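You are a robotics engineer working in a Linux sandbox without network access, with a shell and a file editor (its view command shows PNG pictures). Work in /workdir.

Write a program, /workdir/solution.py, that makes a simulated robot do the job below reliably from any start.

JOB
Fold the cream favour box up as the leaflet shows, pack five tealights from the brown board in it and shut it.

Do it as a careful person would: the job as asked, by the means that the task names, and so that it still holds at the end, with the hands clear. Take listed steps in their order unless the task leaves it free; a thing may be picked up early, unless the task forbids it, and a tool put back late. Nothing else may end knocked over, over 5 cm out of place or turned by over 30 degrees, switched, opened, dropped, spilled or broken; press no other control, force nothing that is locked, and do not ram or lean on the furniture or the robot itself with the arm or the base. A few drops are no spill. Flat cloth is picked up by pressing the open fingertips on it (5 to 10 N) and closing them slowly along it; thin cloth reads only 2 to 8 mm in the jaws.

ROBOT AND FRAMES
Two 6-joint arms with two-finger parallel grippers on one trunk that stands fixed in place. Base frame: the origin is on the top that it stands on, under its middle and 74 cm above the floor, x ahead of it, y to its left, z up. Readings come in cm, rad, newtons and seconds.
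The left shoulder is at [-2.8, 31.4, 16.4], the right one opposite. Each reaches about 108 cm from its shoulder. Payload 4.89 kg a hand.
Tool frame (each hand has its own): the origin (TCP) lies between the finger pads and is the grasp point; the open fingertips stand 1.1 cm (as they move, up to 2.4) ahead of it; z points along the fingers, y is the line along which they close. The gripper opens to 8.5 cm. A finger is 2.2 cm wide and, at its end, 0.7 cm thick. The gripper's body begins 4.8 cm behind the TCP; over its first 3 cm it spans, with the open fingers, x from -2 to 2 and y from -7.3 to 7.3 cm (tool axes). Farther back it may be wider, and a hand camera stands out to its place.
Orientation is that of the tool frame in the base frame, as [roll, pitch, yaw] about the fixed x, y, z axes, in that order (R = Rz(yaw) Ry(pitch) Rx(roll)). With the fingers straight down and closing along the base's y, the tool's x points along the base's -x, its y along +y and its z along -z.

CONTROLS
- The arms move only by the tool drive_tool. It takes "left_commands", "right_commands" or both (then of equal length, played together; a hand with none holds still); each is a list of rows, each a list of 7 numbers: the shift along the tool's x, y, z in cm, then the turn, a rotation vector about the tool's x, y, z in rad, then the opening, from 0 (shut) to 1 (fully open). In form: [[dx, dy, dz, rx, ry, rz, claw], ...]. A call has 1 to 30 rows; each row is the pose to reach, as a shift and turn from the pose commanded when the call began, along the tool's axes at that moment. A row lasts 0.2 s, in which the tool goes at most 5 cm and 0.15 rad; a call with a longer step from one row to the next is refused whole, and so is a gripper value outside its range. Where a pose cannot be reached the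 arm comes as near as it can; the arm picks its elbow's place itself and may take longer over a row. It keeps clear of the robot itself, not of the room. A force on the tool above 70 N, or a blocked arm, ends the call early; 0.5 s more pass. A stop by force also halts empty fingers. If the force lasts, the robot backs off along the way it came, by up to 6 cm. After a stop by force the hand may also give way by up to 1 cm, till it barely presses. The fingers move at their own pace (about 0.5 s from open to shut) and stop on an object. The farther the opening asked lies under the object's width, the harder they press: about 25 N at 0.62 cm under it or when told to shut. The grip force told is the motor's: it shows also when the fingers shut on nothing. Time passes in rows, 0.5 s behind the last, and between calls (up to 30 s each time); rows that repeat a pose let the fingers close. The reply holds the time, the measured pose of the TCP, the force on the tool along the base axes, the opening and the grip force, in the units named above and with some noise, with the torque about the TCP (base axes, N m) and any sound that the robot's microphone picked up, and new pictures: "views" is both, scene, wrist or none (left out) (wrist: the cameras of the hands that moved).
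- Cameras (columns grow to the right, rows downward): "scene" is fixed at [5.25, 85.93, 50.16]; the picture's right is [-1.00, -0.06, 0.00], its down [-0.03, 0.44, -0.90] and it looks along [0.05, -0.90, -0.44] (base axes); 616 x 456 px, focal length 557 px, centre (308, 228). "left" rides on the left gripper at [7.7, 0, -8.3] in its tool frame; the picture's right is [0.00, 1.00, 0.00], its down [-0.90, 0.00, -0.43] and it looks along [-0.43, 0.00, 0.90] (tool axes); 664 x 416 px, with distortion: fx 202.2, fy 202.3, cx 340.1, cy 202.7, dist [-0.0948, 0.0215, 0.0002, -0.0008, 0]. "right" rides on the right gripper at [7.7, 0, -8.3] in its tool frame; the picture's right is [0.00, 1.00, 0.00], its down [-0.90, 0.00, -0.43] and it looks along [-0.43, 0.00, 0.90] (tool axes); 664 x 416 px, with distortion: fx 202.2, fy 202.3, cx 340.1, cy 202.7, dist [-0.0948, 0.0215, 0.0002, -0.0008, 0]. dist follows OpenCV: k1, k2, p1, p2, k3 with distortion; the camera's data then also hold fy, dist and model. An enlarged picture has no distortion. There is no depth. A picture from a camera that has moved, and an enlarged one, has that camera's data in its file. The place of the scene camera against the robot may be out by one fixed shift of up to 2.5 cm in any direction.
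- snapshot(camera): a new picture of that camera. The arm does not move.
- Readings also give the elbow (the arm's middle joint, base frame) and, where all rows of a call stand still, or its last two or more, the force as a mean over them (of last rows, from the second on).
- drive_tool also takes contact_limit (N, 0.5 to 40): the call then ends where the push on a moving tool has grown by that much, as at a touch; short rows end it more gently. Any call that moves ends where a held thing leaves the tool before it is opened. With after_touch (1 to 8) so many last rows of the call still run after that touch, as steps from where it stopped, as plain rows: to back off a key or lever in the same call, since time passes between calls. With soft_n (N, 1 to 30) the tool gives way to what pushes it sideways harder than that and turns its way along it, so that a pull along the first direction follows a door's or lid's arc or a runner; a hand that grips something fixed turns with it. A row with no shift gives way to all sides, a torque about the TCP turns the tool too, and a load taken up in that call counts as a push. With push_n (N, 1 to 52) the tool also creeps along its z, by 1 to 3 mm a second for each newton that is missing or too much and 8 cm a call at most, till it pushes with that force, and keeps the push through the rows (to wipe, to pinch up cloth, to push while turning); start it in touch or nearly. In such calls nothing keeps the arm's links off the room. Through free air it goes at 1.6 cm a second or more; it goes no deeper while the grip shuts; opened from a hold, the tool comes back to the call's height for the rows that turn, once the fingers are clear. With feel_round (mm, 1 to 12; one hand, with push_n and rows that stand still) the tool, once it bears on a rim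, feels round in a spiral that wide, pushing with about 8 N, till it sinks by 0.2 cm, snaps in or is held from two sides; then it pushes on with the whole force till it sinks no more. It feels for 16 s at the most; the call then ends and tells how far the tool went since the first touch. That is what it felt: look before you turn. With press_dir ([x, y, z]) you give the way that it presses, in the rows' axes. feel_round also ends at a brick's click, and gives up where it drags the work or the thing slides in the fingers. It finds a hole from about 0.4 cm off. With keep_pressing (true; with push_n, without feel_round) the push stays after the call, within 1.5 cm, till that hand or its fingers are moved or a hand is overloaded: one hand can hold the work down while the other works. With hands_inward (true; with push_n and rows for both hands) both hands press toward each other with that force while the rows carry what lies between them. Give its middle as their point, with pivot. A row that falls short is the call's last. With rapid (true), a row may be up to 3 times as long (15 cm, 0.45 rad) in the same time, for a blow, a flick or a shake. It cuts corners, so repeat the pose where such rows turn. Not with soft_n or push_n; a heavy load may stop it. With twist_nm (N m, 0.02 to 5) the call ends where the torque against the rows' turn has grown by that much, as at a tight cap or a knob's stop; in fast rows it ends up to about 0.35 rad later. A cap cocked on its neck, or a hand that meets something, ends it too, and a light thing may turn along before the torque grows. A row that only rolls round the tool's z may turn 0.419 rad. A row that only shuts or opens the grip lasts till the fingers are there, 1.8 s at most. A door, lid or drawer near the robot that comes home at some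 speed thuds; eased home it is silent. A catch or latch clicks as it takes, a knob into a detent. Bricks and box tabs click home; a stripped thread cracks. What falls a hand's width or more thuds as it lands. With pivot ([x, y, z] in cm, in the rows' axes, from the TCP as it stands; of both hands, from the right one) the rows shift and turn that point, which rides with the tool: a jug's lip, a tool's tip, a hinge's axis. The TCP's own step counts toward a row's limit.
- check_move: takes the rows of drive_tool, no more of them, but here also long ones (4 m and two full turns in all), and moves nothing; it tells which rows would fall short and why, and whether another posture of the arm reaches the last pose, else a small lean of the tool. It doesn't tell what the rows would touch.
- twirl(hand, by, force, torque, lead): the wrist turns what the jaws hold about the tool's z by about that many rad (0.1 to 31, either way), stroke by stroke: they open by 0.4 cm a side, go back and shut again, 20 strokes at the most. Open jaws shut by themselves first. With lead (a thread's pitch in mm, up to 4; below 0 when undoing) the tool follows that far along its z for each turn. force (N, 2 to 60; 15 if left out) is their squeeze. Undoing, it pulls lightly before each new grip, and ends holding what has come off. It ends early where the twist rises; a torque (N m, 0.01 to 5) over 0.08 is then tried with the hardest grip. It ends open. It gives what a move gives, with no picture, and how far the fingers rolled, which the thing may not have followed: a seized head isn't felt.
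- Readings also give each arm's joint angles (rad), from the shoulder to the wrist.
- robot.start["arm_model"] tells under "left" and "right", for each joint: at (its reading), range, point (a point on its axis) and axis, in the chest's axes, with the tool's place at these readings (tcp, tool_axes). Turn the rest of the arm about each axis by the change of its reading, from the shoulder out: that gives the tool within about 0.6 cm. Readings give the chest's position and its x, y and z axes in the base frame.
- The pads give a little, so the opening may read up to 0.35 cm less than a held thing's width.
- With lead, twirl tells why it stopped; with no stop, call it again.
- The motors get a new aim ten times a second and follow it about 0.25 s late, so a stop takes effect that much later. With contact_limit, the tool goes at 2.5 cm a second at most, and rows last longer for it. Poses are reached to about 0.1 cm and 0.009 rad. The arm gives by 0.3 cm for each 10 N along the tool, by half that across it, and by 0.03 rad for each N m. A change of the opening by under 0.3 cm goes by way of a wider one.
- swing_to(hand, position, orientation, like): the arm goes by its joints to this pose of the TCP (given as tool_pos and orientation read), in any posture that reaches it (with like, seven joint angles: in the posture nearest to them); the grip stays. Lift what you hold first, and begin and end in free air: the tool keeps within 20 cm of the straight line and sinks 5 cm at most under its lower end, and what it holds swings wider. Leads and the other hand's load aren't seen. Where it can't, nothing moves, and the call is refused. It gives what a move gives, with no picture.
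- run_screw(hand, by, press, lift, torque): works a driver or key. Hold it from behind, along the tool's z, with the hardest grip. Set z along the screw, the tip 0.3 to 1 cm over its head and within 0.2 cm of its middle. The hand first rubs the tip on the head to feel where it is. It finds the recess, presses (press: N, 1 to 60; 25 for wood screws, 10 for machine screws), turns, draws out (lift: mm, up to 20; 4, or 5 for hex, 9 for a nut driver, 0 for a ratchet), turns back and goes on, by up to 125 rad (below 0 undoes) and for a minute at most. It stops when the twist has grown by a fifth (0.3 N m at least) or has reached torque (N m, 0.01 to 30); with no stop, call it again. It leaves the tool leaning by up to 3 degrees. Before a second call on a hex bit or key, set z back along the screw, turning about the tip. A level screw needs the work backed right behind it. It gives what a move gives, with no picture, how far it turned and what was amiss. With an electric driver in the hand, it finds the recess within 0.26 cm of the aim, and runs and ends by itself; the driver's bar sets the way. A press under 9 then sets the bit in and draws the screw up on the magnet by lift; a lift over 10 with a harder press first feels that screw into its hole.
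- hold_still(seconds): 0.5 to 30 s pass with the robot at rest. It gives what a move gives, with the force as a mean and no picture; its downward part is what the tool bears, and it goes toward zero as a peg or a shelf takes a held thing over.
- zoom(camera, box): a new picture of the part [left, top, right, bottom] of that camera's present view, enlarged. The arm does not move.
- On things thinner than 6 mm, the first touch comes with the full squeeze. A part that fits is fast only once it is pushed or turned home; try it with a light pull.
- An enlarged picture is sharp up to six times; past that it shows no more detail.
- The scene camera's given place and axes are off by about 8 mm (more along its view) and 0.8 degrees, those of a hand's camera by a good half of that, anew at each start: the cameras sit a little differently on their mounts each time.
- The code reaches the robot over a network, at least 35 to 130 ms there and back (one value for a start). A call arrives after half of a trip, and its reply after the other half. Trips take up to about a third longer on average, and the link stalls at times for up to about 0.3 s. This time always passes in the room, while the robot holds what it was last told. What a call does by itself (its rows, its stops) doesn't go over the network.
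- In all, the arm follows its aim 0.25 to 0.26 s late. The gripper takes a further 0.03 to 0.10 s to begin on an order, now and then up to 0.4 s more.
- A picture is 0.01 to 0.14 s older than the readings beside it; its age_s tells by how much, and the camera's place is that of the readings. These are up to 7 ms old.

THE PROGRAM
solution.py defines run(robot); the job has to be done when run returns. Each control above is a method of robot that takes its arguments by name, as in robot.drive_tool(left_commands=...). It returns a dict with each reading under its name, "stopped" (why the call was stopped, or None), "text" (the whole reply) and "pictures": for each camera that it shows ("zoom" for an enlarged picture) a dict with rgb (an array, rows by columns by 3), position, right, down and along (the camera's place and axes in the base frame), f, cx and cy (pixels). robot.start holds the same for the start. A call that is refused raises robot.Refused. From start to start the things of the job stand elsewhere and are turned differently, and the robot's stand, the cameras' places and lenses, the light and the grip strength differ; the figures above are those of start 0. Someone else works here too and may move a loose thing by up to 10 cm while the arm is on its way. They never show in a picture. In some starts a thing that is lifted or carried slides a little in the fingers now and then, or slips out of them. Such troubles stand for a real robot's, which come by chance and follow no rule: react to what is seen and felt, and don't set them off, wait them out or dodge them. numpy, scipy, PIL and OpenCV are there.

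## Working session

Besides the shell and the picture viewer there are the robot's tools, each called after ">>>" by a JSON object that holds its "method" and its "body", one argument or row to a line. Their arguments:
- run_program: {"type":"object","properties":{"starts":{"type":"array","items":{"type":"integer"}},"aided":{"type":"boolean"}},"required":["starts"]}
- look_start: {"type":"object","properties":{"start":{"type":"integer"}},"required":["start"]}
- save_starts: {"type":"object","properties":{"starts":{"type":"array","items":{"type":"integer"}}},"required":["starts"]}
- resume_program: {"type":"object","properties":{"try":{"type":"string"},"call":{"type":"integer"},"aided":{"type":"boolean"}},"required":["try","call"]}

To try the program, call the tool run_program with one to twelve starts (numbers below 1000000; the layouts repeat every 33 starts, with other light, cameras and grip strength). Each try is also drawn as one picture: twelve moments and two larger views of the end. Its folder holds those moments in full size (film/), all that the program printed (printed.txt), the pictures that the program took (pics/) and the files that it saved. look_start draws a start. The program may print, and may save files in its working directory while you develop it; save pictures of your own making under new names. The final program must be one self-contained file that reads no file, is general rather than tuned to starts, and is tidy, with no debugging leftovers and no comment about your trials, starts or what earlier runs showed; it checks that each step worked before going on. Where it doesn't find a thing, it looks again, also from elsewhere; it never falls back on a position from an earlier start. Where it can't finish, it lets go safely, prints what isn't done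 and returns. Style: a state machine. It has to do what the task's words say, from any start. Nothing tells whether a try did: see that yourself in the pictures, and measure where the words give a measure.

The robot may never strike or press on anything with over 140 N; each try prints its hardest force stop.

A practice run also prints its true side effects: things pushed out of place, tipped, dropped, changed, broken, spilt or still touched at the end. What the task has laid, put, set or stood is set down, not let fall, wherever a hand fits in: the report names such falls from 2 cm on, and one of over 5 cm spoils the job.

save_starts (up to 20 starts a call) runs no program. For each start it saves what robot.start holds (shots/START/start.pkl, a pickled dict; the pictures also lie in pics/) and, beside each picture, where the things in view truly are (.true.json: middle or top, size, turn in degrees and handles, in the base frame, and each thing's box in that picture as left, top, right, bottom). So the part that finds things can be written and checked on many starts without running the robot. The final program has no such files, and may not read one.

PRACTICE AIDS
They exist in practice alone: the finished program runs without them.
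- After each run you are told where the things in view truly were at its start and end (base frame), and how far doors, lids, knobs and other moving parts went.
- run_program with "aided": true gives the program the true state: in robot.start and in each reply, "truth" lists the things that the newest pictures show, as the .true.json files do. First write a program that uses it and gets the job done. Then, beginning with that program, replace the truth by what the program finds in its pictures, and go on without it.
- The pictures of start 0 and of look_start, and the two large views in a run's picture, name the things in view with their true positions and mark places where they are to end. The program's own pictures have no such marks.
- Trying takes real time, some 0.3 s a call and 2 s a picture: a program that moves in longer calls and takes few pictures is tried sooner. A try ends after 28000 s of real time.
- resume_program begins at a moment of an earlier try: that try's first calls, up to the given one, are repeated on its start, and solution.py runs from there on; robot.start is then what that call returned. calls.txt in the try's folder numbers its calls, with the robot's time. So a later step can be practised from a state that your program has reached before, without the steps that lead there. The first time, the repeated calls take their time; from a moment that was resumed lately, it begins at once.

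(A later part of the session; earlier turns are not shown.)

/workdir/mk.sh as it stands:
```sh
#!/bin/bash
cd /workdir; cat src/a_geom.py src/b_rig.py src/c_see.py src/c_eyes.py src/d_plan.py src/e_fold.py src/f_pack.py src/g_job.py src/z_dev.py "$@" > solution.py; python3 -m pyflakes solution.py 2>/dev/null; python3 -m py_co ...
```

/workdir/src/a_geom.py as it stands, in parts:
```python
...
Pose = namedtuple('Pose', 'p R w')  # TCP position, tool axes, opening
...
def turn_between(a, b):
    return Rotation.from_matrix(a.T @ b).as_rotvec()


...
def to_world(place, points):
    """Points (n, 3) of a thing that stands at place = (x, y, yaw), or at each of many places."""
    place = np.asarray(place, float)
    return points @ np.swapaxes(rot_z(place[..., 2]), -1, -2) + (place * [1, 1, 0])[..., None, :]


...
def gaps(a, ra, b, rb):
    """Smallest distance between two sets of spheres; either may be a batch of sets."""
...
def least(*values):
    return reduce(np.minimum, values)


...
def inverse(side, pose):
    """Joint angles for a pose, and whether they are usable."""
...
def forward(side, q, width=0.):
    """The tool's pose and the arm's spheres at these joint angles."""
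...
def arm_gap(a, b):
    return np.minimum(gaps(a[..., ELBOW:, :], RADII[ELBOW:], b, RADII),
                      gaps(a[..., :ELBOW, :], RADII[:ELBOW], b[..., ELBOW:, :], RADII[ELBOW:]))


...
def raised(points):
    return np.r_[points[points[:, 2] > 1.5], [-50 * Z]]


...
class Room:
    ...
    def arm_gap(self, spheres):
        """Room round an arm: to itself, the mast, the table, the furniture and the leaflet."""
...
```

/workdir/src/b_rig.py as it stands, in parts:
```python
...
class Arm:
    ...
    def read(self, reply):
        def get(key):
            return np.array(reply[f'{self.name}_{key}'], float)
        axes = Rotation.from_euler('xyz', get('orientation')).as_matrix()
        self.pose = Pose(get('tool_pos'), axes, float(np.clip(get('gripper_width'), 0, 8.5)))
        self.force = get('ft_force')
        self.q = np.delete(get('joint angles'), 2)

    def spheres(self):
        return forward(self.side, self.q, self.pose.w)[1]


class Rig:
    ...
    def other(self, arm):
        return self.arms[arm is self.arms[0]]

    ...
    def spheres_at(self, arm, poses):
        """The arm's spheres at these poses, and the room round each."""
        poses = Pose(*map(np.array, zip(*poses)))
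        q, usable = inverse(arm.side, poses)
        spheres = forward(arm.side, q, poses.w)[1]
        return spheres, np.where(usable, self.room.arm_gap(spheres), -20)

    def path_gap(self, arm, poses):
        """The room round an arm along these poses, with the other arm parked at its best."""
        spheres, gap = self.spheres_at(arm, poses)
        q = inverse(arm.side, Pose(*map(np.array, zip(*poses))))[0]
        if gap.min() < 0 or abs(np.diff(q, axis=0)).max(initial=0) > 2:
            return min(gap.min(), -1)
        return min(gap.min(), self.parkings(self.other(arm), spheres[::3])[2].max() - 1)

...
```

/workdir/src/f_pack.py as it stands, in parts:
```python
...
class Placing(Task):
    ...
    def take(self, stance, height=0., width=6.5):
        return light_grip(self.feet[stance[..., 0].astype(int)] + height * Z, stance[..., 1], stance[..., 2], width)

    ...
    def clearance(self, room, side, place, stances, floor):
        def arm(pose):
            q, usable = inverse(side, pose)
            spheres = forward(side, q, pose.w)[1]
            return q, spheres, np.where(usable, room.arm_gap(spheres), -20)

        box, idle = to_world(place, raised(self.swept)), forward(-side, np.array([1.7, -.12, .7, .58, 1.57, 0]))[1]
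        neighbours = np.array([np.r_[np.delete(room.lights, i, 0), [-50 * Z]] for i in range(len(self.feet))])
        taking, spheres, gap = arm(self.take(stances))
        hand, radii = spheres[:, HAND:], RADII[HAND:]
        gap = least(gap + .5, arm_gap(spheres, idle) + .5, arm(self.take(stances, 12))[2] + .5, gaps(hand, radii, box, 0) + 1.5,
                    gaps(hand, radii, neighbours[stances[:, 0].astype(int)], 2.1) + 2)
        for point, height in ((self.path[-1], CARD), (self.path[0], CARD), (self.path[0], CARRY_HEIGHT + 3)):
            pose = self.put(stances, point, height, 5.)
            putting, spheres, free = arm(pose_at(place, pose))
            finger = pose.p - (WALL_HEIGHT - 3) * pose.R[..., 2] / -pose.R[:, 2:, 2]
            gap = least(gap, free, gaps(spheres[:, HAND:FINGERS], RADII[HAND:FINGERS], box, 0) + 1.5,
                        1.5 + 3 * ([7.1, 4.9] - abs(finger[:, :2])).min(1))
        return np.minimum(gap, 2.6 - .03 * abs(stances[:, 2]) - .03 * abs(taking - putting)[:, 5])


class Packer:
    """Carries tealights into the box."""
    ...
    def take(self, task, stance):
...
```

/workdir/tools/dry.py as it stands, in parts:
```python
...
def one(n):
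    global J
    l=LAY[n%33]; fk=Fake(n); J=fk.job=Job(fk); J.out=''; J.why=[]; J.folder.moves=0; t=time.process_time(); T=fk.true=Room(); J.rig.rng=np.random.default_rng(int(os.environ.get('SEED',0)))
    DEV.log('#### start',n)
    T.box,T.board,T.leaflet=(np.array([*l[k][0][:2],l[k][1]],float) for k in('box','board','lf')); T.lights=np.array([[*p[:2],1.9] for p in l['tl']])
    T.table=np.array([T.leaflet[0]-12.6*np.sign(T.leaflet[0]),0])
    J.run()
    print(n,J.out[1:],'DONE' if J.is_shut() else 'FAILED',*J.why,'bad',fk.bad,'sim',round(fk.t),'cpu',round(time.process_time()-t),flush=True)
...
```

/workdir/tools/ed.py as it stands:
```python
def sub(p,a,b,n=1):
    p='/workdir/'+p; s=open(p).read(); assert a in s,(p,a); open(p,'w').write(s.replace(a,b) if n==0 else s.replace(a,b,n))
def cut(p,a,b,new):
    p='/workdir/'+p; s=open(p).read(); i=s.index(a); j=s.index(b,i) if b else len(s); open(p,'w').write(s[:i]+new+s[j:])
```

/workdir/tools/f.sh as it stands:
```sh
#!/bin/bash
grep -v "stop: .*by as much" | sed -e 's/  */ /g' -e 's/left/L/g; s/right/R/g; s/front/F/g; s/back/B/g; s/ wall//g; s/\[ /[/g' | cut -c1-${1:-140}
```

```bash
cd /workdir; cat tools/dry.py; grep -a -A12 "^== 27\|27 " tmp/drya.txt | head -60 | cut -c1-200; nproc
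```

```text
"""Kinematic dry run of the whole sequence with perfect perception: dry.py starts..."""
import sys,os,pickle,time,json
os.environ['OMP_NUM_THREADS']='1'
sys.path.insert(0,'/workdir/tools'); os.chdir('/workdir')
LAY=pickle.load(open('tmp/layouts.pkl','rb'))
LOG='/workdir/tmp/dry%s.txt'%os.environ.get('TAG',os.getpid())
src=open(os.environ.get('SOL','solution.py')).read().replace("open('log.txt','a')","open(LOG,'w')").replace("print(f'","(f'").replace("print('Not","('Not"); exec(compile(src,'solution.py','exec'))
class Fake:
    class Refused(Exception): pass
    def __init__(s,n):
        s.start=pickle.load(open(f'shots/{n}/start.pkl','rb')); s.r={k:v for k,v in s.start.items() if k not in('pictures','truth')}; s.r['text']='heard: click, click'; s.t=0; s.bad=0
        s.P={h:Arm(h,s.start).pose for h in('left','right')}
    def drive_tool(s,views=None,contact_limit=None,**k):
        stop=None; J=s.job; pack=sys._getframe(3).f_code.co_name in('take','lower','carry','pack_one','put_back') or J.packer.origin is not None
        for h,side in(('left',-1),('right',1)):
            rows=k.get(h+'_commands'); p0=s.P[h]
            if not rows: continue
            prev=p0; ps=[]
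            for r in rows:
                P=Pose(p0.p+p0.R@r[:3],p0.R@Rotation.from_rotvec(r[3:6]).as_matrix(),r[6]*8.5)
                assert norm(P.p-prev.p)<=5.001 and norm(turn_between(P.R,prev.R))<=.1501 and 0<=r[6]<=1,(r,len(rows)); prev=P; ps.append(P)
            if contact_limit==4 and not pack: P=shifted(P,.65*Z); stop='as much as was asked'
            q,ok=inverse(side,Pose(*map(np.array,zip(*ps))))
            q0=inverse(side,p0)[0]; jump=abs(np.diff(np.r_[[q0],q],axis=0)).max(); other='left' if side==1 else 'right'
            S=forward(side,q,np.array([x.w for x in ps]))[1]; g=arm_gap(S,forward(-side,inverse(-side,s.P[other])[0],0.)[1]).min(); rg=s.true.arm_gap(S).min()
            if s.t>8 and (joint_room(q).min()<-.12 or jump>.5 or g<.3 or rg<0): s.bad+=1; DEV.log('!!!',h,sys._getframe(3).f_code.co_name,sys._getframe(4).f_code.co_name,'ok',ok.all(),'jump',round(jump,2),'gap',round(g,1),'room',round(rg,1),'qmin',q.min(0),'qmax',q.max(0))
            s.P[h]=P; q=inverse(side,P)[0]
            s.r.update({h+'_tool_pos':P.p,h+'_orientation':Rotation.from_matrix(P.R).as_euler('xyz'),h+'_gripper_width':P.w if not pack or P.w>0 or h!=J.packer.arm.name else 4.1,h+'_joint angles':np.insert(q,2,0),h+'_ft_force':[0,0,35 if P.p[2]<9 else 0]})
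            n=len(rows)
        s.t+=.6+.2*n; return {**s.r,'stopped':stop,'time':s.t}
    def hold_still(s,seconds): s.t+=seconds; return {**s.r,'stopped':None,'time':s.t}
class DryEyes(Eyes):
    def view(s,arm): return None
    def survey(s,x):
        s.overview(0,x); s.overview(90,x); T=s.rig.robot.true; r=s.room
        if r.box is None: r.table,r.box,r.board,r.leaflet,r.lights=T.table,T.box,T.board,T.leaflet,T.lights
    def calibrate(s,views):
        for arm in s.rig.arms:
            yaws=np.arange(0,360,30)
            for _ in range(2):
                pose=s.look_pose([arm],yaws,(22,28,34))[1]
                if pose: s.go_look(arm,pose); yaws=np.degrees(np.arctan2(pose.R[1,0],pose.R[0,0]))+np.arange(-60,61,30)
                else: DEV.log('!!! no calibration view',arm.name); s.rig.robot.bad+=1
    def view_box(s,fav):
        for yaws in ((0,180,20,-20,160,200),(60,90,120,240,270,300)):
            arm,pose=s.look_pose([fav,s.rig.other(fav)],s.room.box[2]+np.array(yaws),(24,29,34))
            if pose:
                s.go_look(arm,pose); s.room.worked=set(); st=s.room.state
                for e in EARS:
                    if st.get(e,0)<0: st[e]=-28
                return
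        raise Trouble('no view')
    def confirm_box(s,*a): pass
    def confirm_room(s,*a): pass
    def find_light(s,arm,e,t): return e
    def packed_lights(s,v): return np.zeros((0,2))
Eyes=DryEyes
DEV.say=lambda *a:0; DEV.extra=lambda r:''
follow=Folder.follow
def f2(self,*a,**k): follow(self,*a,**k); return self.fold.out*15+3*Z
Folder.follow=f2
sb=Folder.shift_box
def sb2(self,*a): self.moves+=1; sb(self,*a)
Folder.shift_box=sb2
insp=Job.inspect
def insp2(self): self.out+=str(self.folder.moves); self.folder.moves=0; return insp(self)
insp2.__name__='inspect'; Job.inspect=insp2
def tr(e):
    import traceback; DEV.log('  in',[f.name for f in traceback.extract_tb(e.__traceback__)],*[a.q for a in J.rig.arms])
    J.out+='T'; J.why.append(str(e)[:40]); Dev.trouble(DEV,e)
DEV.trouble=tr; MOST_TROUBLES=3
def one(n):
    global J
    l=LAY[n%33]; fk=Fake(n); J=fk.job=Job(fk); J.out=''; J.why=[]; J.folder.moves=0; t=time.process_time(); T=fk.true=Room(); J.rig.rng=np.random.default_rng(int(os.environ.get('SEED',0)))
    DEV.log('#### start',n)
    T.box,T.board,T.leaflet=(np.array([*l[k][0][:2],l[k][1]],float) for k in('box','board','lf')); T.lights=np.array([[*p[:2],1.9] for p in l['tl']])
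    T.table=np.array([T.leaflet[0]-12.6*np.sign(T.leaflet[0]),0])
    J.run()
    print(n,J.out[1:],'DONE' if J.is_shut() else 'FAILED',*J.why,'bad',fk.bad,'sim',round(fk.t),'cpu',round(time.process_time()-t),flush=True)
if __name__=='__main__':
    for n in map(int,sys.argv[1:]): one(n)
 plan left side 2.0 1 [ 4.61 -2.   -4.15  1.9   6.21 -0.27  0.47  0.41 43.02]
   stop: as much as was asked |  [ 1.78 -0.19  2.71  2.22  2.05 -0.96]
 touch -0.049999999999995604 [ 0.  0. 35.]
== inspect [32] t=91.99999999999999 cpu=2 real=2
== fold_side [34] t=98.79999999999998 cpu=2 real=2
 plan right side -20 0 
  at [ 12.8   4.3 102. ] right side 2.3 1
 shift right 13 [  6.8  22.3 156. ] -> [ 12.8   4.3 102. ]
 plan right side 2.3 -1 [ -4.15  -2.97 -25.     1.83  -3.49   0.07  -0.33  -0.28   6.98]
   stop: as much as was asked |  [ 0.82  0.14  2.43  2.53  1.16 -1.13]
 touch -0.04999999999999427 [ 0.  0. 35.]
== inspect [58] t=153.99999999999994 cpu=5 real=7
== turn_ear [60] t=159.59999999999994 cpu=5 real=7
 plan left front ear 2.5 1 [   0.      0.     -5.25    0.76    5.05   -1.      0.05    0.22 -173.57]
   stop: as much as was asked |  [ 1.11 -0.02  2.61  2.7   1.76 -0.14]
 touch -0.049999999999994715 [ 0.  0. 35.]
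== inspect [76] t=195.59999999999994 cpu=6 real=8
== turn_ear [79] t=204.99999999999991 cpu=6 real=8
 plan right front ear 2.3 1 [   0.      0.      9.6     0.      5.66    9.63    0.4     0.45 -180.  ]
   stop: as much as was asked |  [1.65 0.15 2.67 3.07 2.06 0.31]
 touch -0.049999999999996936 [ 0.  0. 35.]
== inspect [96] t=250.5999999999999 cpu=7 real=10
== turn_ear [99] t=259.79999999999995 cpu=7 real=11
--
   stop: as much as was asked |  [ 0.22 -0.1   2.56  2.27  1.58 -0.13]
 touch -0.04999999999999427 [ 0.  0. 35.]
== inspect [483] t=240.59999999999997 cpu=60 real=64
== turn_ear [485] t=245.79999999999998 cpu=60 real=64
 plan left front ear 0.2 -1 [   0.      0.    -22.89    1.09   -0.61    8.86   -0.     -0.   -154.82]
 plan right front ear -0.9 1 
  at [  18.5    5.5 -368. ] left front ear -2.4 0
  at [  18.5    5.5 -368. ] right front ear 1.3 2
  at [  14.     8.5 -236. ] left front ear 2.4 1
 shift right 8 [  23.   16. -200.] -> [  14.     8.5 -236. ]
 plan left front ear 2.2 1 [   0.      0.     -9.55    0.71    3.07   -0.53    0.07    0.25 -164.66]
   stop: as much as was asked |  [ 1.13 -0.04  2.6   2.59  1.82  0.43]
 touch -0.04999999999999427 [ 0.  0. 35.]
== inspect [510] t=302.20000000000005 cpu=66 real=69
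== turn_ear [512] t=309.6000000000001 cpu=66 real=69
 plan right front ear -12.3 1 
  at [  23.   16. -206.] right front ear -0.8 0
  at [  20.     8.5 -374. ] right front ear 1.5 1
  at [  23.   25. -248.] right front ear 0.2 0
  at [  23.   22. -374.] right front ear 2.0 1
 shift right 24 [  14.     8.5 -236. ] -> [  23.   22. -374.]
 plan right front ear 2.0 1 [   0.      0.     17.23    0.47    6.17    9.76    0.04    0.06 -114.22]
   stop: as much as was asked |  [-0.1  -0.21  2.67  2.4   1.53 -2.34]
 touch -0.049999999999996936 [ 0.  0. 35.]
== inspect [539] t=379.6 cpu=71 real=74
--
   stop: as much as was asked |  [ 0.95  0.27  2.19  2.46  1.57 -0.75]
 touch -0.049999999999994715 [ 0.  0. 35.]
== inspect [896] t=366.40000000000003 cpu=100 real=103
== fold_front [898] t=371.6000000000001 cpu=100 real=104
 plan inner wall 2.3 1 [  -1.97   -5.3    -5.24    1.95   -0.46    4.08    0.42    0.42 -153.11]
   stop: as much as was asked |  [ 0.04 -0.22  2.7   2.17  1.13 -2.49]
 touch -0.05000000000000271 [ 0.  0. 35.]
== inspect [929] t=432.2 cpu=101 real=105
  packed [] 0 5
== fold_lid_flap [931] t=437.2 cpu=101 real=105
2
```

```bash
cd /workdir; awk '/#### start 27/{p=1} /#### start 28/{p=0} p' tmp/drya.txt | grep -a -v "stop:\|touch" | tail -32 | cut -c1-200; awk '/#### start 0/{p=1} /#### start [1-9]/{p=0} p' tmp/dry*.txt | grep -a -B4 '!!!' | cut -c1-250 | tail -12
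```

```text
== recover [1403] t=718.0 cpu=158 real=163
  held 4.1 [0. 0. 0.]
  held 4.1 [ 0.  0. 35.]
== survey [1409] t=724.9999999999999 cpu=158 real=163
== inspect [1414] t=744.5999999999999 cpu=159 real=163
  packed [] 0 3
== pack [1416] t=751.5999999999999 cpu=159 real=163
 plan tealight 2.6 1 [   0.93 -111.78    0.37    1.19]
  held 4.1 [0. 0. 0.]
 carry by route
  in ['run', 'pack', 'pack_one', 'carry', 'travel', 'travel'] [ 0.5  -0.12  0.7   0.58  1.57 -0.96] [ 0.21 -0.44  2.56  2.11  1.58  2.16]
TROUBLE no free way for the right arm
== recover [1425] t=770.5999999999999 cpu=159 real=164
  held 4.1 [0. 0. 0.]
  held 4.1 [ 0.  0. 35.]
== finish [1431] t=777.5999999999998 cpu=159 real=164
END ['only 0 tealights are packed', 'the lid is not shut'] [1431] t=777.5999999999998 cpu=159 real=164 {'left side': 1, 'right side': 1, 'left front ear': 1, 'right front ear': 1, 'right back ear': 1,

== inspect [2578] t=130.79999999999995 cpu=559 real=569
== turn_ear [2580] t=137.39999999999995 cpu=559 real=569
 plan left front ear 2.2 1 [  0.     0.   -11.96   0.96   3.24   1.59   0.34  -0.16 176.45]
== inspect [2598] t=181.19999999999993 cpu=560 real=570
== turn_ear [2600] t=186.59999999999994 cpu=560 real=570
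 plan right front ear 2.2 1 [  0.     0.    16.13   0.86   1.61   8.69   0.59   0.05 141.04]
== inspect [2619] t=235.3999999999999 cpu=561 real=572
== turn_ear [2621] t=242.5999999999999 cpu=561 real=572
 plan left back ear -3.7 1 
 plan right back ear 0.7 -1 [  0.     0.   -12.74   1.34   0.24  -9.81   0.     0.01 155.44]
  at [17.5 10.9 97. ] left back ear -1.3 0
  at [17.5 10.9 97. ] right back ear -0.5 0
  at [25.  19.9  1. ] left back ear -1.8 0
  at [25.  19.9  1. ] right back ear 0.9 0
 touch -0.05000000000000315 [ 0.  0. 35.]
   note: heard: click
   note: heard: click
!!! right ok True jump 0.04 gap 24.3 room -10.8 qmin [-0.65 -0.03  1.38  1.35  1.57 -1.87] qmax [ 0.5   0.28  1.64  2.    1.57 -0.73]
   note: heard: click
!!! right ok True jump 0.04 gap 8.9 room -4.9 qmin [ 0.54  0.29  1.64  2.03  1.56 -2.35] qmax [ 0.97  0.4   1.74  2.27  1.57 -1.91]
--
 plan left wing -6.3 1 
 plan right wing 1.5 -1 [20.14 -2.04 13.83  0.7   5.58 14.89 -0.04 -0.53 49.28]
   stop: as much as was asked |  [1.05 0.79 1.54 2.8  1.48 0.4 ]
 touch -0.05000000000000315 [ 0.  0. 35.]
!!! right let_go fold_flap ok True jump 0.05 gap 0.0 room 1.9 qmin [1.05 0.65 1.49 2.62 1.48 0.4 ] qmax [1.05 0.77 1.54 2.79 1.48 0.4 ]
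```

```bash
cd /workdir; cat > tmp/d27.py <<'EOF'
import sys; sys.argv=['x']; exec(open('/workdir/tools/dry.py').read().split("if __name__")[0])
oc=Packer.carry
def c2(self,goal):
    arm,rig=self.arm,self.rig
    start, turn = arm.aim, turn_between(arm.aim.R, goal.R)
    line = [Pose(start.p + (goal.p - start.p) * t, start.R @ Rotation.from_rotvec(turn * t).as_matrix(), 0.) for t in np.linspace(0, 1, 16)]
    sp,g=rig.spheres_at(arm,line); q=inverse(arm.side,Pose(*map(np.array,zip(*line))))[0]
    print('carry',arm.name,start.p,goal.p,'\n',g,'\n',arm_gap(sp,rig.other(arm).spheres()),'\n',q[0],q[-1],rig.path_gap(arm,line),rig.other(arm).q)
    oc(self,goal)
Packer.carry=c2
MOST_TROUBLES=1
one(27)
EOF
TAG=b timeout 400 python3 tmp/d27.py
```

```text
carry right [ 28.8  -14.83  10.22] [17.35 31.08 10.22] 
 [10.05  7.74  6.26  5.93  6.49  7.27  8.06  8.86  9.65 10.45 11.25 11.07  9.43  7.75  6.03  4.28] 
 [24.44 22.08 19.88 17.9  16.2  14.83 13.89 13.41 13.45 13.99 12.16 10.1   7.99  5.31  2.46 -0.26] 
 [ 0.5  -0.2   2.42  2.22  1.59 -1.7 ] [ 1.24  0.68  1.28  1.96  1.59 -1.34] -1.2613869 [ 0.5  -0.12  1.2   1.08  1.57 -0.32]
carry right [ 28.8  -14.83  11.12] [ 28.8  -14.83  11.12] 
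 [9.88 9.88 9.88 9.88 9.88 9.88 9.88 9.88 9.88 9.88 9.88 9.88 9.88 9.88 9.88 9.88] 
 [24. 24. 24. 24. 24. 24. 24. 24. 24. 24. 24. 24. 24. 24. 24. 24.] 
 [ 0.5  -0.21  2.4   2.19  1.59 -1.7 ] [ 0.5  -0.21  2.4   2.19  1.59 -1.7 ] 9.880264015173694 [ 0.5  -0.12  1.2   1.08  1.57 -0.32]
27 0100011101T FAILED no free way for the right arm bad 0 sim 686 cpu 29
```

```bash
cd /workdir; python3 - <<'EOF'
exec(open('tools/ed.py').read())
sub('src/f_pack.py',"""        box, idle = to_world(place, raised(self.swept)), forward(-side, np.array([1.7, -.12, .7, .58, 1.57, 0]))[1]
""","""        box = to_world(place, raised(self.swept))
        idle = forward(-side, np.array([[q1, -.12, .7, .58, 1.57, 0] for q1 in (1.7, 1.3, .9, .5, 0)]))[1]
        idle = idle[room.arm_gap(idle) > 1.5]
""")
sub('src/f_pack.py',"""        gap = least(gap + .5, arm_gap(spheres, idle) + .5, arm(self.take(stances, 12))[2] + .5, gaps(hand, radii, box, 0) + 1.5,
""","""        apart = arm_gap(spheres[:, None], idle[None])
        gap = least(gap + .5, arm(self.take(stances, 12))[2] + .5, gaps(hand, radii, box, 0) + 1.5,
""")
sub('src/f_pack.py',"""        return np.minimum(gap, 2.6 - .03 * abs(stances[:, 2]) - .03 * abs(taking - putting)[:, 5])
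""","""        apart = np.minimum(apart + .5, arm_gap(spheres[:, None], idle[None]) - 1).max(1, initial=-20)
        return least(gap, apart, 2.6 - .03 * abs(stances[:, 2]) - .03 * abs(taking - putting)[:, 5])
""")
EOF
./mk.sh; (TAG=a timeout 500 python3 tools/dry.py 27 0 15 17 32 &  TAG=b timeout 500 python3 tools/dry.py 4 9 28 29 22; wait)
```

```text
27 01000111010000010 DONE bad 0 sim 929 cpu 47
4 01001001020000020 DONE bad 0 sim 954 cpu 64
0 00011100010000000 DONE bad 1 sim 868 cpu 38
9 01000121110000010 DONE bad 0 sim 912 cpu 60
15 01000102110000000 DONE bad 0 sim 878 cpu 46
17 00001101010000001 DONE bad 0 sim 881 cpu 44
32 01000101110000000 DONE bad 0 sim 881 cpu 35
28 01001112100000010 DONE bad 0 sim 935 cpu 95
29 11000010120000000 DONE bad 0 sim 933 cpu 39
22 11001111100000000 DONE bad 0 sim 954 cpu 36
```

>>> {"method": "run_program", "body": {
  "starts": [1,2,14,7],
  "aided": true
}}

```text
start 1: the program ran to its end; ended at 764 s after 411 calls; force stops 0; side effects: none; picture: runs/049_start1/film.png
truly, at the start (base frame, cm): cream favour box middle [18.1, 16.4, 0.2], turned 149.0 degrees; tealight middle [8.1, -24.6, 1.9], turned -115.0 degrees; cream favour box inside top [18.0, 16.3, 0.3], turned 149.0 degrees; tealight middle [24.0, -26.8, 1.9], turned -64.0 degrees; tealight middle [16.7, -21.2, 1.9], turned -98.0 degrees; tealight middle [9.3, -15.7, 1.9], turned -132.0 degrees; tealight middle [25.2, -17.9, 1.9], turned -81.0 degrees; box leaflet middle [47.1, 3.3, 13.3], turned -95.0 degrees; cream favour box left side middle [27.8, 10.5, 0.2], turned to -0.0 degrees (shut 90.0, open 0.0); cream favour box left front ear middle [32.6, 18.4, 0.2], turned to -0.0 degrees (shut 90.0, open 0.0); cream favour box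 left back ear middle [22.9, 2.7, 0.2], turned to 0.0 degrees (shut 90.0, open 0.0); cream favour box left lid wing middle [17.2, -4.6, 0.2], turned to 0.0 degrees (shut 90.0, open 0.0); cream favour box front wall middle [23.0, 24.4, 0.2], turned to -0.0 degrees (shut 90.0, open 0.0); cream favour box wall top middle [24.5, 26.9, 0.2], turned to -0.0 degrees (shut 90.0, open 0.0)
truly, at the end (base frame, cm): cream favour box middle [22.3, 6.8, 0.2], turned -3.0 degrees; tealight middle [8.3, -24.4, 1.9], turned -115.0 degrees; cream favour box inside top [22.3, 6.9, 0.3], turned -3.0 degrees; tealight middle [24.2, -26.6, 1.9], turned -64.0 degrees; tealight middle [16.9, -21.0, 1.9], turned -98.0 degrees; tealight middle [9.6, -15.5, 1.9], turned -132.0 degrees; tealight middle [25.4, -17.6, 1.9], turned -81.0 degrees; cream favour box left back ear middle [16.9, 13.5, 2.9], turned to 86.1 degrees (shut 90.0, open 0.0); cream favour box left side middle [13.6, 7.2, 2.8], turned to 88.9 degrees (shut 90.0, open 0.0); cream favour box left front ear middle [16.3, 0.6, 2.9], turned to 87.8 degrees (shut 90.0, open 0.0); cream favour box right back ear middle [28.4, 12.9, 2.9], turned to 88.0 degrees (shut 90.0, open 0.0); cream favour box right side middle [31.0, 6.4, 2.8], turned to 88.9 degrees (shut 90.0, open 0.0); cream favour box right front ear middle [27.8, 0.0, 2.9], turned to 86.4 degrees (shut 90.0, open 0.0); cream favour box back wall middle [22.8, 16.1, 0.2], turned to 0.0 degrees (shut 90.0, open 0.0); cream favour box front wall middle [21.9, -2.6, 0.2], turned to 0.0 degrees (shut 90.0, open 0.0); cream favour box wall top middle [21.8, -5.5, 0.2], turned to -0.0 degrees (shut 90.0, open 0.0)
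truly, parts that move: cream favour box left side turns from 90 (shut) to 0 (open) degrees: -0 at the start, -0 to 153.5 on the way, 88.9 at the end; cream favour box left front ear turns from 90 (shut) to 0 (open) degrees: -0 at the start, -54.2 to 150.4 on the way, 87.8 at the end; cream favour box left back ear turns from 90 (shut) to 0 (open) degrees: 0 at the start, -54.1 to 146.7 on the way, 86.1 at the end; cream favour box left lid wing turns from 90 (shut) to 0 (open) degrees: 0 at the start, 0 to 0 on the way, 0 at the end; cream favour box front wall turns from 90 (shut) to 0 (open) degrees: -0 at the start, -0.1 to 1.4 on the way, 0 at the end; cream favour box wall top turns from 90 (shut) to 0 (open) degrees: -0 at the start, -0 to 0.8 on the way, -0 at the end; cream favour box back wall turns from 90 (shut) to 0 (open) degrees: -0 at the start, -0.8 to 0.9 on the way, 0 at the end; cream favour box right back ear turns from 90 (shut) to 0 (open) degrees: 0 at the start, -54.9 to 150.2 on the way, 88 at the end
fold_front: the edge is not where it was seen
Not done: the tray is not folded; the left wing is not folded; the right wing is not folded; the flap is not folded; only 0 tealights are packed; the lid is not shut

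start 2: the program ran to its end; ended at 1304 s after 599 calls; force stops 0; side effects: none; picture: runs/049_start2/film.png
truly, at the start (base frame, cm): cream favour box middle [16.7, 24.6, 0.2], turned 165.0 degrees; cream favour box inside top [16.7, 24.4, 0.3], turned 165.0 degrees; tealight middle [18.5, -24.4, 1.9], turned -58.0 degrees; tealight middle [18.9, -15.4, 1.9], turned -75.0 degrees; box leaflet middle [43.8, 15.7, 13.3], turned -104.0 degrees; cream favour box left back ear middle [25.3, 12.8, 0.2], turned to 0.0 degrees (shut 90.0, open 0.0); cream favour box left side middle [27.7, 21.7, 0.2], turned to -0.0 degrees (shut 90.0, open 0.0)
truly, at the end (base frame, cm): cream favour box middle [22.5, -3.9, 0.2], turned -6.0 degrees; cream favour box inside top [22.5, -3.7, 0.3], turned -6.0 degrees; cream favour box wall top middle [21.8, -10.2, 5.5], turned to 86.9 degrees (shut 90.0, open 0.0); cream favour box front wall middle [21.8, -10.5, 2.8], turned to 89.5 degrees (shut 90.0, open 0.0); cream favour box inner wall middle [21.8, -9.8, 2.9], turned to 92.3 degrees (shut 90.0, open 0.0); cream favour box lid middle [22.6, -3.2, 5.2], turned to 94.1 degrees (shut 90.0, open 0.0); cream favour box right side middle [31.1, -4.8, 2.8], turned to 89.8 degrees (shut 90.0, open 0.0); brown board middle [10.7, -19.6, 0.5], turned -92.0 degrees; cream favour box left side middle [13.9, -2.9, 2.8], turned to 89.8 degrees (shut 90.0, open 0.0); cream favour box back wall middle [23.3, 2.8, 2.8], turned to 87.7 degrees (shut 90.0, open 0.0); box leaflet middle [50.5, 13.3, 13.3], turned -93.0 degrees
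truly, parts that move: cream favour box left back ear turns from 90 (shut) to 0 (open) degrees: 0 at the start, -56.8 to 150.1 on the way, 89.1 at the end; cream favour box left side turns from 90 (shut) to 0 (open) degrees: -0 at the start, -0 to 154.2 on the way, 89.8 at the end; cream favour box back wall turns from 90 (shut) to 0 (open) degrees: -0 at the start, -0.3 to 90.5 on the way, 87.7 at the end; cream favour box lid turns from 90 (shut) to 0 (open) degrees: -0 at the start, -0.4 to 94.1 on the way, 94.1 at the end; cream favour box right back ear turns from 90 (shut) to 0 (open) degrees: 0 at the start, -53.5 to 149.1 on the way, 89.1 at the end; cream favour box right side turns from 90 (shut) to 0 (open) degrees: -0 at the start, -0 to 153.3 on the way, 89.8 at the end; cream favour box front wall turns from 90 (shut) to 0 (open) degrees: -0 at the start, -0.1 to 90.9 on the way, 89.5 at the end; cream favour box left lid wing turns from 90 (shut) to 0 (open) degrees: 0 at the start, 0 to 156.3 on the way, 90.5 at the end
inspect: the leaflet has moved
pack: a tealight has moved
raise_back: the box has moved
The box is folded, packed and shut.

start 14: the program ran to its end; ended at 1152 s after 498 calls; force stops 0; side effects: none; picture: runs/049_start14/film.png
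truly, at the start (base frame, cm): cream favour box middle [17.9, -19.0, 0.2], turned -3.0 degrees; tealight middle [8.1, 26.5, 1.9], turned 113.0 degrees; cream favour box inside top [17.9, -18.9, 0.3], turned -3.0 degrees; tealight middle [23.8, 23.5, 1.9], turned 62.0 degrees; tealight middle [15.1, 20.6, 1.9], turned 79.0 degrees; tealight middle [6.4, 17.7, 1.9], turned 96.0 degrees; tealight middle [22.1, 14.7, 1.9], turned 45.0 degrees; cream favour box right lid wing middle [29.1, -1.2, 0.2], turned to 0.0 degrees (shut 90.0, open 0.0); cream favour box right back ear middle [29.7, -10.4, 0.2], turned to 0.0 degrees (shut 90.0, open 0.0); cream favour box right side middle [29.2, -19.7, 0.2], turned to -0.0 degrees (shut 90.0, open 0.0); cream favour box lid middle [18.9, -0.9, 0.2], turned to -0.0 degrees (shut 90.0, open 0.0); cream favour box lid flap middle [19.4, 7.4, 0.2], turned to 0.0 degrees (shut 90.0, open 0.0); cream favour box back wall middle [18.4, -9.7, 0.2], turned to -0.0 degrees (shut 90.0, open 0.0); large taped parcel middle [30.0, 83.0, 9.0], turned 178.0 degrees; cream favour box right front ear middle [28.6, -28.9, 0.2], turned to -0.0 degrees (shut 90.0, open 0.0)
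truly, at the end (base frame, cm): cream favour box middle [21.5, -6.2, 0.2], turned -75.0 degrees; cream favour box wall top middle [15.3, -7.9, 5.5], turned to 86.2 degrees (shut 90.0, open 0.0); cream favour box front wall middle [15.0, -8.0, 2.8], turned to 89.5 degrees (shut 90.0, open 0.0); cream favour box inner wall middle [15.7, -7.8, 2.9], turned to 93.0 degrees (shut 90.0, open 0.0); cream favour box lid flap middle [16.1, -7.7, 3.2], turned to 87.1 degrees (shut 90.0, open 0.0); cream favour box lid middle [22.1, -6.0, 5.4], turned to 92.6 degrees (shut 90.0, open 0.0); cream favour box left lid wing middle [19.7, 1.7, 3.5], turned to 94.5 degrees (shut 90.0, open 0.0); cream favour box left side middle [19.1, 2.2, 2.8], turned to 90.0 degrees (shut 90.0, open 0.0); cream favour box right side middle [23.8, -14.5, 2.8], turned to 89.6 degrees (shut 90.0, open 0.0); cream favour box back wall middle [28.0, -4.4, 2.8], turned to 87.6 degrees (shut 90.0, open 0.0); box leaflet middle [-16.6, -18.2, 13.3], turned 87.0 degrees; brown board middle [15.1, 20.6, 0.5], turned 79.0 degrees
truly, parts that move: cream favour box right lid wing turns from 90 (shut) to 0 (open) degrees: 0 at the start, 0 to 159.5 on the way, 87.7 at the end; cream favour box right back ear turns from 90 (shut) to 0 (open) degrees: 0 at the start, -50.9 to 149.2 on the way, 87.8 at the end; cream favour box right side turns from 90 (shut) to 0 (open) degrees: -0 at the start, -0 to 152.5 on the way, 89.6 at the end; cream favour box lid turns from 90 (shut) to 0 (open) degrees: -0 at the start, -1.2 to 92.9 on the way, 92.6 at the end; cream favour box lid flap turns from 90 (shut) to 0 (open) degrees: 0 at the start, 0 to 126 on the way, 87.1 at the end; cream favour box back wall turns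 from 90 (shut) to 0 (open) degrees: -0 at the start, -1.3 to 90.5 on the way, 87.6 at the end; cream favour box right front ear turns from 90 (shut) to 0 (open) degrees: -0 at the start, -50.9 to 149.9 on the way, 89.6 at the end; cream favour box left side turns from 90 (shut) to 0 (open) degrees: -0 at the start, -0 to 155.3 on the way, 90 at the end
The box is folded, packed and shut.

start 7: the program ran to its end; ended at 1066 s after 487 calls; force stops 0; side effects: none; picture: runs/049_start7/film.png
truly, at the start (base frame, cm): cream favour box middle [11.5, 26.2, 0.2], turned -160.0 degrees; tealight middle [28.3, -8.3, 1.9], turned -76.0 degrees; cream favour box inside top [11.6, 26.1, 0.3], turned -160.0 degrees; tealight middle [11.8, -16.3, 1.9], turned -110.0 degrees; tealight middle [20.0, -12.3, 1.9], turned -93.0 degrees; tealight middle [12.3, -7.3, 1.9], turned -127.0 degrees; tealight middle [27.8, -17.3, 1.9], turned -59.0 degrees; box leaflet middle [48.8, 12.1, 13.3], turned -85.0 degrees; cream favour box left lid wing middle [27.5, 12.5, 0.2], turned to 0.0 degrees (shut 90.0, open 0.0); cream favour box left back ear middle [25.4, 21.5, 0.2], turned to 0.0 degrees (shut 90.0, open 0.0)
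truly, at the end (base frame, cm): cream favour box inside top [26.4, 8.6, 0.3], turned 56.0 degrees; cream favour box lid middle [25.9, 8.9, 5.1], turned to 95.3 degrees (shut 90.0, open 0.0); cream favour box wall top middle [31.8, 5.0, 5.4], turned to 94.0 degrees (shut 90.0, open 0.0); cream favour box back wall middle [20.9, 12.3, 2.8], turned to 87.8 degrees (shut 90.0, open 0.0); cream favour box right side middle [31.3, 15.7, 2.8], turned to 90.6 degrees (shut 90.0, open 0.0); cream favour box inner wall middle [31.4, 5.2, 2.8], turned to 85.2 degrees (shut 90.0, open 0.0); cream favour box lid flap middle [31.1, 5.4, 2.6], turned to 84.5 degrees (shut 90.0, open 0.0); cream favour box front wall middle [32.0, 4.8, 2.8], turned to 89.5 degrees (shut 90.0, open 0.0); cream favour box left lid wing middle [21.6, 2.2, 3.2], turned to 95.3 degrees (shut 90.0, open 0.0); cream favour box left side middle [21.6, 1.4, 2.8], turned to 89.8 degrees (shut 90.0, open 0.0); box leaflet middle [48.8, 12.1, 13.3], turned -85.0 degrees; brown board middle [20.0, -12.3, 0.5], turned -93.0 degrees
truly, parts that move: cream favour box left lid wing turns from 90 (shut) to 0 (open) degrees: 0 at the start, 0 to 160.9 on the way, 95.3 at the end; cream favour box left back ear turns from 90 (shut) to 0 (open) degrees: 0 at the start, -53.9 to 149.8 on the way, 89.5 at the end; cream favour box back wall turns from 90 (shut) to 0 (open) degrees: -0 at the start, -0.4 to 90.5 on the way, 87.8 at the end; cream favour box lid turns from 90 (shut) to 0 (open) degrees: -0 at the start, -1.3 to 95.3 on the way, 95.3 at the end; cream favour box right back ear turns from 90 (shut) to 0 (open) degrees: 0 at the start, -67 to 148.1 on the way, 89.5 at the end; cream favour box left side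 turns from 90 (shut) to 0 (open) degrees: -0 at the start, -0 to 153.4 on the way, 89.8 at the end; cream favour box right side turns from 90 (shut) to 0 (open) degrees: -0 at the start, -0 to 157.4 on the way, 90.6 at the end; cream favour box front wall turns from 90 (shut) to 0 (open) degrees: -0 at the start, -0.2 to 90.5 on the way, 89.5 at the end
The box is folded, packed and shut.
```

```bash
cd /workdir; tail -30 runs/049_start1/log.txt | tools/f.sh 200; echo; cat runs/049_start2/log.txt | grep -v "^  \[" | tools/f.sh 170 | tail -150
```

```text
 touch -0.06921915460265216 [0.2 0.2 1.6]
 confirm v56 d=[0.04 -0.02 0.19] q=0.72 e=[-0.09 -0.15 0.69]
 [357] crease f [-0.4 0.5 0. ] w 0.0 z 6.24 hf 34.7 
 [359] relax f [0.2 0.7 -1.1] w 0.0 z 6.77 hf 35.4 
 [360] flat f [-0.1 0.5 0.3] w 0.0 z 5.17 hf 35.1 
 [362] relax f [0.3 -0.1 0.7] w 0.0 z 6.78 hf 34.6 
 [363] flat f [-0.4 0.6 -1.3] w 0.0 z 5.21 hf 35.1 
 [365] trap f [0.2 -0.8 0.9] w 2.8 z 5.84 hf 33.7 
 [367] catch f [-0.1 0.7 0.3] w 4.24 z 5.12 hf 34.5 
 [370] low f [-0.9 -0.2 0.5] w 2.63 z 2.03 hf 33.9 
 [372] shut f [-1.1 0.6 -0.4] w 0.01 z 2.34 hf 35.1 
 [374] down f [0.3 0.3 -0.1] w 0.6 z 1.73 hf 34.7 
 [375] loose f [-0.1 -0.2 -0.4] w 2.71 z 1.91 hf 33.6 
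 [379] home f [0.7 0.3 -0.4] w 0.02 z 5.27 hf 35.1 
 [383] low f [-0.3 0.3 0.5] w 2.68 z 1.95 hf 34.1 
 [385] shut f [1.4 -0.3 -0.1] w 0.01 z 2.41 hf 34.2 
 [387] down f [0. 0. 0.] w 0.63 z 1.44 hf 34.1 
 [388] loose f [-1.2 0.6 0.2] w 2.68 z 1.84 hf 34.4 
 [392] home f [-0.4 1.1 0.5] w 0.01 z 5.03 hf 34.3 
 [396] low f [0.7 0.4 -0.1] w 2.7 z 2.11 hf 34.5 
 [398] shut f [-0.4 0.4 -1.3] w 0.0 z 2.37 hf 34.1 
 [400] down f [-0.7 -0.5 -0.6] w 0.61 z 1.33 hf 33.9 
 [401] loose f [0.5 0. -0.2] w 2.67 z 1.89 hf 33.6 
 [405] home f [0.5 0.3 -0.3] w 0.01 z 4.93 hf 33.4 
== inspect [408] t=759.8 cpu=56 real=1457
[411] t=764.3 cpu=58 real=1466 v68 R [22.35 6.86 -2.49] e=[0.05 0.06 0.51] q=0.81 F=62/0!! top=53/-0!! inner=23
 still leaflet 0.19 1.0
 still board 0.9 0.91
== finish [411] t=764.3 cpu=58 real=1466
END ['the tray is not folded', 'the L wing is not folded', 'the R wing is not folded', 'the flap is not folded', 'only 0 tealights are packed', 'the lid is not shut'] [411] t=764.3 cpu=58 real=1466 {'

 still leaflet 0.0 0.0
 still board 0.89 0.81
 packed [] 0 5
== pack [326] t=749.4 cpu=63 real=1424
 plan tealight 2.6 -1 [0.84 -78.91 -0.66 0.14]
 light d [0.14 0.08 0. ] e [0.02 0.08 0. ]
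 light d [2.82 2.56 0. ] e [-0.36 -0.35 0. ]
TROUBLE a tealight has moved
== recover [332] t=762.2 cpu=64 real=1443
== survey [334] t=765.5 cpu=64 real=1446
 found leaflet [49.92 13.28 -92.11] [0.79 0.93]
 found board [10.6 -19.52 -92.12] [0.79 0.94]
 found box [22.13 -2.88 -15.29] [0.88 0.99]
== inspect [342] t=783.6 cpu=68 real=1473
[344] t=791.4 cpu=68 real=1481 v48 L [22.2 -3.07 -15.78] e=[0.2 -0.07 0.22] q=1.03 top=90/81!! inner=90/98!!
 packed [] 0 5
== pack [344] t=791.4 cpu=68 real=1481
 plan tealight 2.6 -1 [1.59 -10.83 0.38 0.35]
 light d [-0.01 0.12 0. ] e [-0.03 0.04 0. ]
 light d [0.03 0.05 -0. ] e [-0.01 0.09 -0. ]
 held 4.18 [0.4 0.2 -0.9]
 held 4.18 [0.7 1.6 -0.7]
 confirm v49 d=[-0.29 0.14 -0.02] q=0.93 e=[-0.09 0.07 0.2 ]
 held 4.18 [0.2 0. 0.5]
 down 0.07
== inspect [361] t=819.3 cpu=69 real=1521
[363] t=820.7 cpu=69 real=1525 v50 L [21.95 -3.03 -15.64] e=[-0.05 -0.03 0.36] q=0.94 top=90/81!! inner=90/98!!
 still leaflet 0.53 0.97
 still board 0.83 0.95
 packed [[5.1, 0.0]] 0 4
== pack [363] t=820.7 cpu=69 real=1525
 plan tealight 2.6 -1 [3.84 79.48 0.5 0.61]
 light d [-0.01 -0.05 0. ] e [-0.08 -0.12 0. ]
 light d [-0.01 0.13 -0. ] e [-0.09 0.01 0. ]
 held 4.14 [-0.5 0.3 -0.3]
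 held 4.14 [1.1 -0.1 -0.6]
 confirm v51 d=[-0.06 -0.13 -0.15] q=0.99 e=[-0.11 -0.16 0.21]
 held 4.14 [-0.2 -0.2 -0.2]
 down 0.09
== inspect [378] t=843.1 cpu=70 real=1562
[380] t=846.1 cpu=70 real=1567 v52 L [21.91 -3.06 -15.69] e=[-0.09 -0.06 0.31] q=0.93 top=90/81!! inner=90/98!!
 still leaflet 0.23 0.93
 still board 0.6 1.0
 packed [[5.5, -0.0], [2.7, 3.1]] 0 3
== pack [380] t=846.1 cpu=70 real=1567
 plan tealight 2.6 -1 [1.6 -4.8 -0.08 0.96]
 light d [0.05 0.01 -0. ] e [-0.08 0.04 0. ]
 light d [-0. 0.05 -0. ] e [-0.09 0.09 -0. ]
 held 4.16 [0.3 -0.2 -0.5]
 held 4.16 [0. -0.2 0.3]
 confirm v53 d=[-0.06 -0.14 0.03] q=1.03 e=[-0.14 -0.2 0.34]
 held 4.16 [-0.4 0.4 -0.3]
 down 0.03
== inspect [396] t=870.1 cpu=70 real=1609
[398] t=872.9 cpu=71 real=1614 v54 L [21.91 -3.05 -15.67] e=[-0.09 -0.05 0.33] q=0.94 top=90/81!! inner=90/98!!
 still leaflet 0.22 0.93
 still board 0.6 1.0
 packed [[-2.1, 3.4], [5.9, -0.3], [3.8, 3.3]] 0 2
== pack [398] t=872.9 cpu=71 real=1614
 plan tealight 2.5 -1 [0.27 -163.71 -1.23 1.83]
 light d [0.32 -0.08 0. ] e [0.2 -0.11 0. ]
 light d [-0.08 -0.05 -0. ] e [0.12 -0.16 -0. ]
 held 4.19 [0.6 0.3 -0.1]
 held 4.17 [0.5 -0.6 0.2]
 confirm v55 d=[0.21 -0.14 0.08] q=0.90 e=[0.12 -0.19 0.4 ]
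 held 4.17 [0.3 0. 1. ]
 down -0.04
== inspect [414] t=897.0 cpu=71 real=1652
[416] t=898.5 cpu=71 real=1656 v56 L [22.19 -3.08 -15.74] e=[0.19 -0.08 0.26] q=1.00 top=90/81!! inner=90/98!!
 still leaflet 0.0 0.0
 still board 0.92 0.92
 packed [[-1.8, 3.6], [-5.0, -0.1], [5.8, -0.3], [3.8, 3.3]] 0 1
== pack [416] t=898.5 cpu=71 real=1656
 plan tealight 2.3 -1 [0.82 138.16 9.99 1.49]
 light d [0.12 -0.13 0. ] e [0.04 -0.13 0. ]
 light d [-0.04 -0.05 -0. ] e [0. -0.17 0. ]
 held 4.16 [0.7 -0.7 0. ]
 held 4.16 [-0.6 -0.1 -1.1]
 confirm v57 d=[-0.05 0.09 0.03] q=1.01 e=[0.14 0.01 0.28]
 held 4.16 [0. 0.3 4.3]
 down -0.01
== inspect [431] t=921.4 cpu=72 real=1695
[433] t=924.2 cpu=72 real=1700 v58 L [22.19 -3.1 -15.78] e=[0.19 -0.1 0.22] q=1.01 top=90/81!! inner=90/98!!
 still leaflet 0.0 0.0
 still board 0.92 0.95
 packed [[-1.8, 3.6], [0.2, -2.6], [5.9, -0.3], [-5.2, 0.0], [3.8, 3.3]] 0 0
== raise_B [433] t=924.2 cpu=72 real=1700
 plan B 2.5 -1 [0. 0. -1.82 1.81 5.98 -6.7 0.39 -0.26 -127.35]
 confirm v59 d=[-0.24 0.18 0.01] q=0.85 e=[-0.05 0.09 0.23]
TROUBLE the box has moved
== recover [436] t=934.5 cpu=73 real=1714
== survey [437] t=936.1 cpu=73 real=1716
 found leaflet [49.56 12.46 -92.18] [0.79 0.93]
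 found board [10.65 -19.66 -92.22] [0.82 0.99]
 found box [21.86 -3.44 -15.62] [0.79 0.88]
== inspect [447] t=957.4 cpu=78 real=1751
[449] t=965.7 cpu=78 real=1762 v60 L [22.2 -3.1 -15.75] e=[0.2 -0.1 0.25] q=1.01 top=90/81!! inner=90/98!!
 packed [[-1.8, 3.6], [-5.2, 0.1], [0.2, -2.6], [5.9, -0.3], [3.8, 3.3]] 0 0
== raise_B [449] t=965.7 cpu=78 real=1763
 plan B 2.5 -1 [0. 0. 0.4 0.17 5.07 -6.7 0.27 -0.34 118.62]
 confirm v61 d=[-0.2 -0.12 -0.01] q=0.73 e=[-0. -0.22 0.23]
 touch -0.13519856219202242 [0.9 0.4 1.5]
 confirm v62 d=[0.1 0.21 0.04] q=0.82 e=[0.09 -0.01 0.27]
== inspect [467] t=1001.9 cpu=79 real=1843
[470] t=1008.1 cpu=80 real=1855 v63 L [22.12 -2.95 -15.74] e=[-0.08 0.05 0.26] q=0.93 top=90/81!! inner=90/98!! B=27/27
 still leaflet 0.64 0.88
 still board 0.99 1.0
 packed [[-1.8, 3.6], [0.2, -2.6], [6.0, -0.3], [3.8, 3.3], [-5.2, 0.0]] 0 0
== shut_lid [470] t=1008.1 cpu=80 real=1855
 plan lid 2.4 -1 [-1.91 -3.37 -6.29 1.79 5. -6.7 0.6 -0.2 125.37]
 confirm v64 d=[0.06 -0.22 0.11] q=0.73 e=[-0.02 -0.17 0.37]
 touch -0.25065646561390564 [0.7 -0.6 2.9]
 confirm v65 d=[0.02 0.13 0.24] q=0.75 e=[0. -0.04 0.62]
== settle [499] t=1057.4 cpu=81 real=1982
== inspect [500] t=1078.0 cpu=81 real=2022
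[502] t=1080.8 cpu=84 real=2033 v70 L [22.23 -3.24 -11.24] e=[0.13 -0.04 -0.24] q=0.91 B=50 lid=41/40 flap=74/76
 still leaflet 0.0 0.0
 still board 0.83 0.97
== shut_lid [502] t=1080.8 cpu=84 real=2033
 plan lid 2.4 -1 [-1.16 -8.54 -8.77 0.07 5. -6.7 0.31 -0.53 100.09]
 confirm v71 d=[-0.19 -0.21 0.13] q=0.73 e=[-0.06 -0.25 -0.1 ]
 touch -0.1852118169163013 [0. -0.4 1.7]
 confirm v72 d=[0.02 0.08 0.29] q=0.86 e=[-0.14 -0.17 0.18]
== settle [532] t=1133.5 cpu=85 real=2166
== inspect [533] t=1154.0 cpu=85 real=2208
[535] t=1157.1 cpu=88 real=2220 v77 L [22.1 -3.37 -9.34] e=[-0.1 0.03 -0.34] q=1.01 B=51 lid=42/43 flap=73/76
 still leaflet 0.17 0.99
 still board 0.57 1.0
== shut_lid [535] t=1157.1 cpu=88 real=2220
 plan lid 2.4 -1 [-0.69 -9.53 24.72 1.65 4.13 -6.7 0.27 -0.51 92.25]
 confirm v78 d=[0.07 -0.18 0.03] q=0.70 e=[-0.03 -0.15 -0.31]
 touch -0.1705576833949205 [0.7 0.1 2.7]
 confirm v79 d=[0.03 -0.03 0.34] q=0.56 e=[0. -0.18 0.03]
== settle [564] t=1206.3 cpu=90 real=2339
== inspect [565] t=1226.9 cpu=90 real=2378
[567] t=1229.7 cpu=95 real=2391 v84 L [22.34 -3.79 -7.72] e=[-0.06 0.11 0.28] q=1.12 B=50 lid=42/43 flap=75/76
 still leaflet 0.62 0.88
 still board 0.99 0.97
== shut_lid [567] t=1229.7 cpu=95 real=2391
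 plan lid 2.4 -1 [-0.77 -7.66 5.54 1.94 4.03 -6.7 0.25 -0.51 105.79]
 confirm v85 d=[0.07 -0.25 -0.34] q=0.63 e=[0.01 -0.14 -0.06]
 touch -0.11325732351102569 [0.9 0.6 2.1]
 confirm v86 d=[0.06 0.19 -0.05] q=0.61 e=[0.08 -0.05 -0.1 ]
== settle [596] t=1280.2 cpu=96 real=2507
== inspect [597] t=1300.8 cpu=96 real=2530
[599] t=1303.6 cpu=98 real=2538 v91 L [22.57 -3.79 -6.65] e=[0.07 0.11 -0.65] q=1.27 B=88 lid=88/94 flap=59/86!! R wing=96/88!!
 still leaflet 0.62 0.88
 still board 0.99 0.96
== finish [599] t=1303.6 cpu=98 real=2538
END [] [599] t=1303.6 cpu=98 real=2538 {'L side': 1, 'R side': 1, 'troubles': 3, 'L F ear': 1, 'R F ear': 1, 'L B ear': 1, 'R B ear': 1, 'inner': 1, 'L wing': 1, 'R wing'
```

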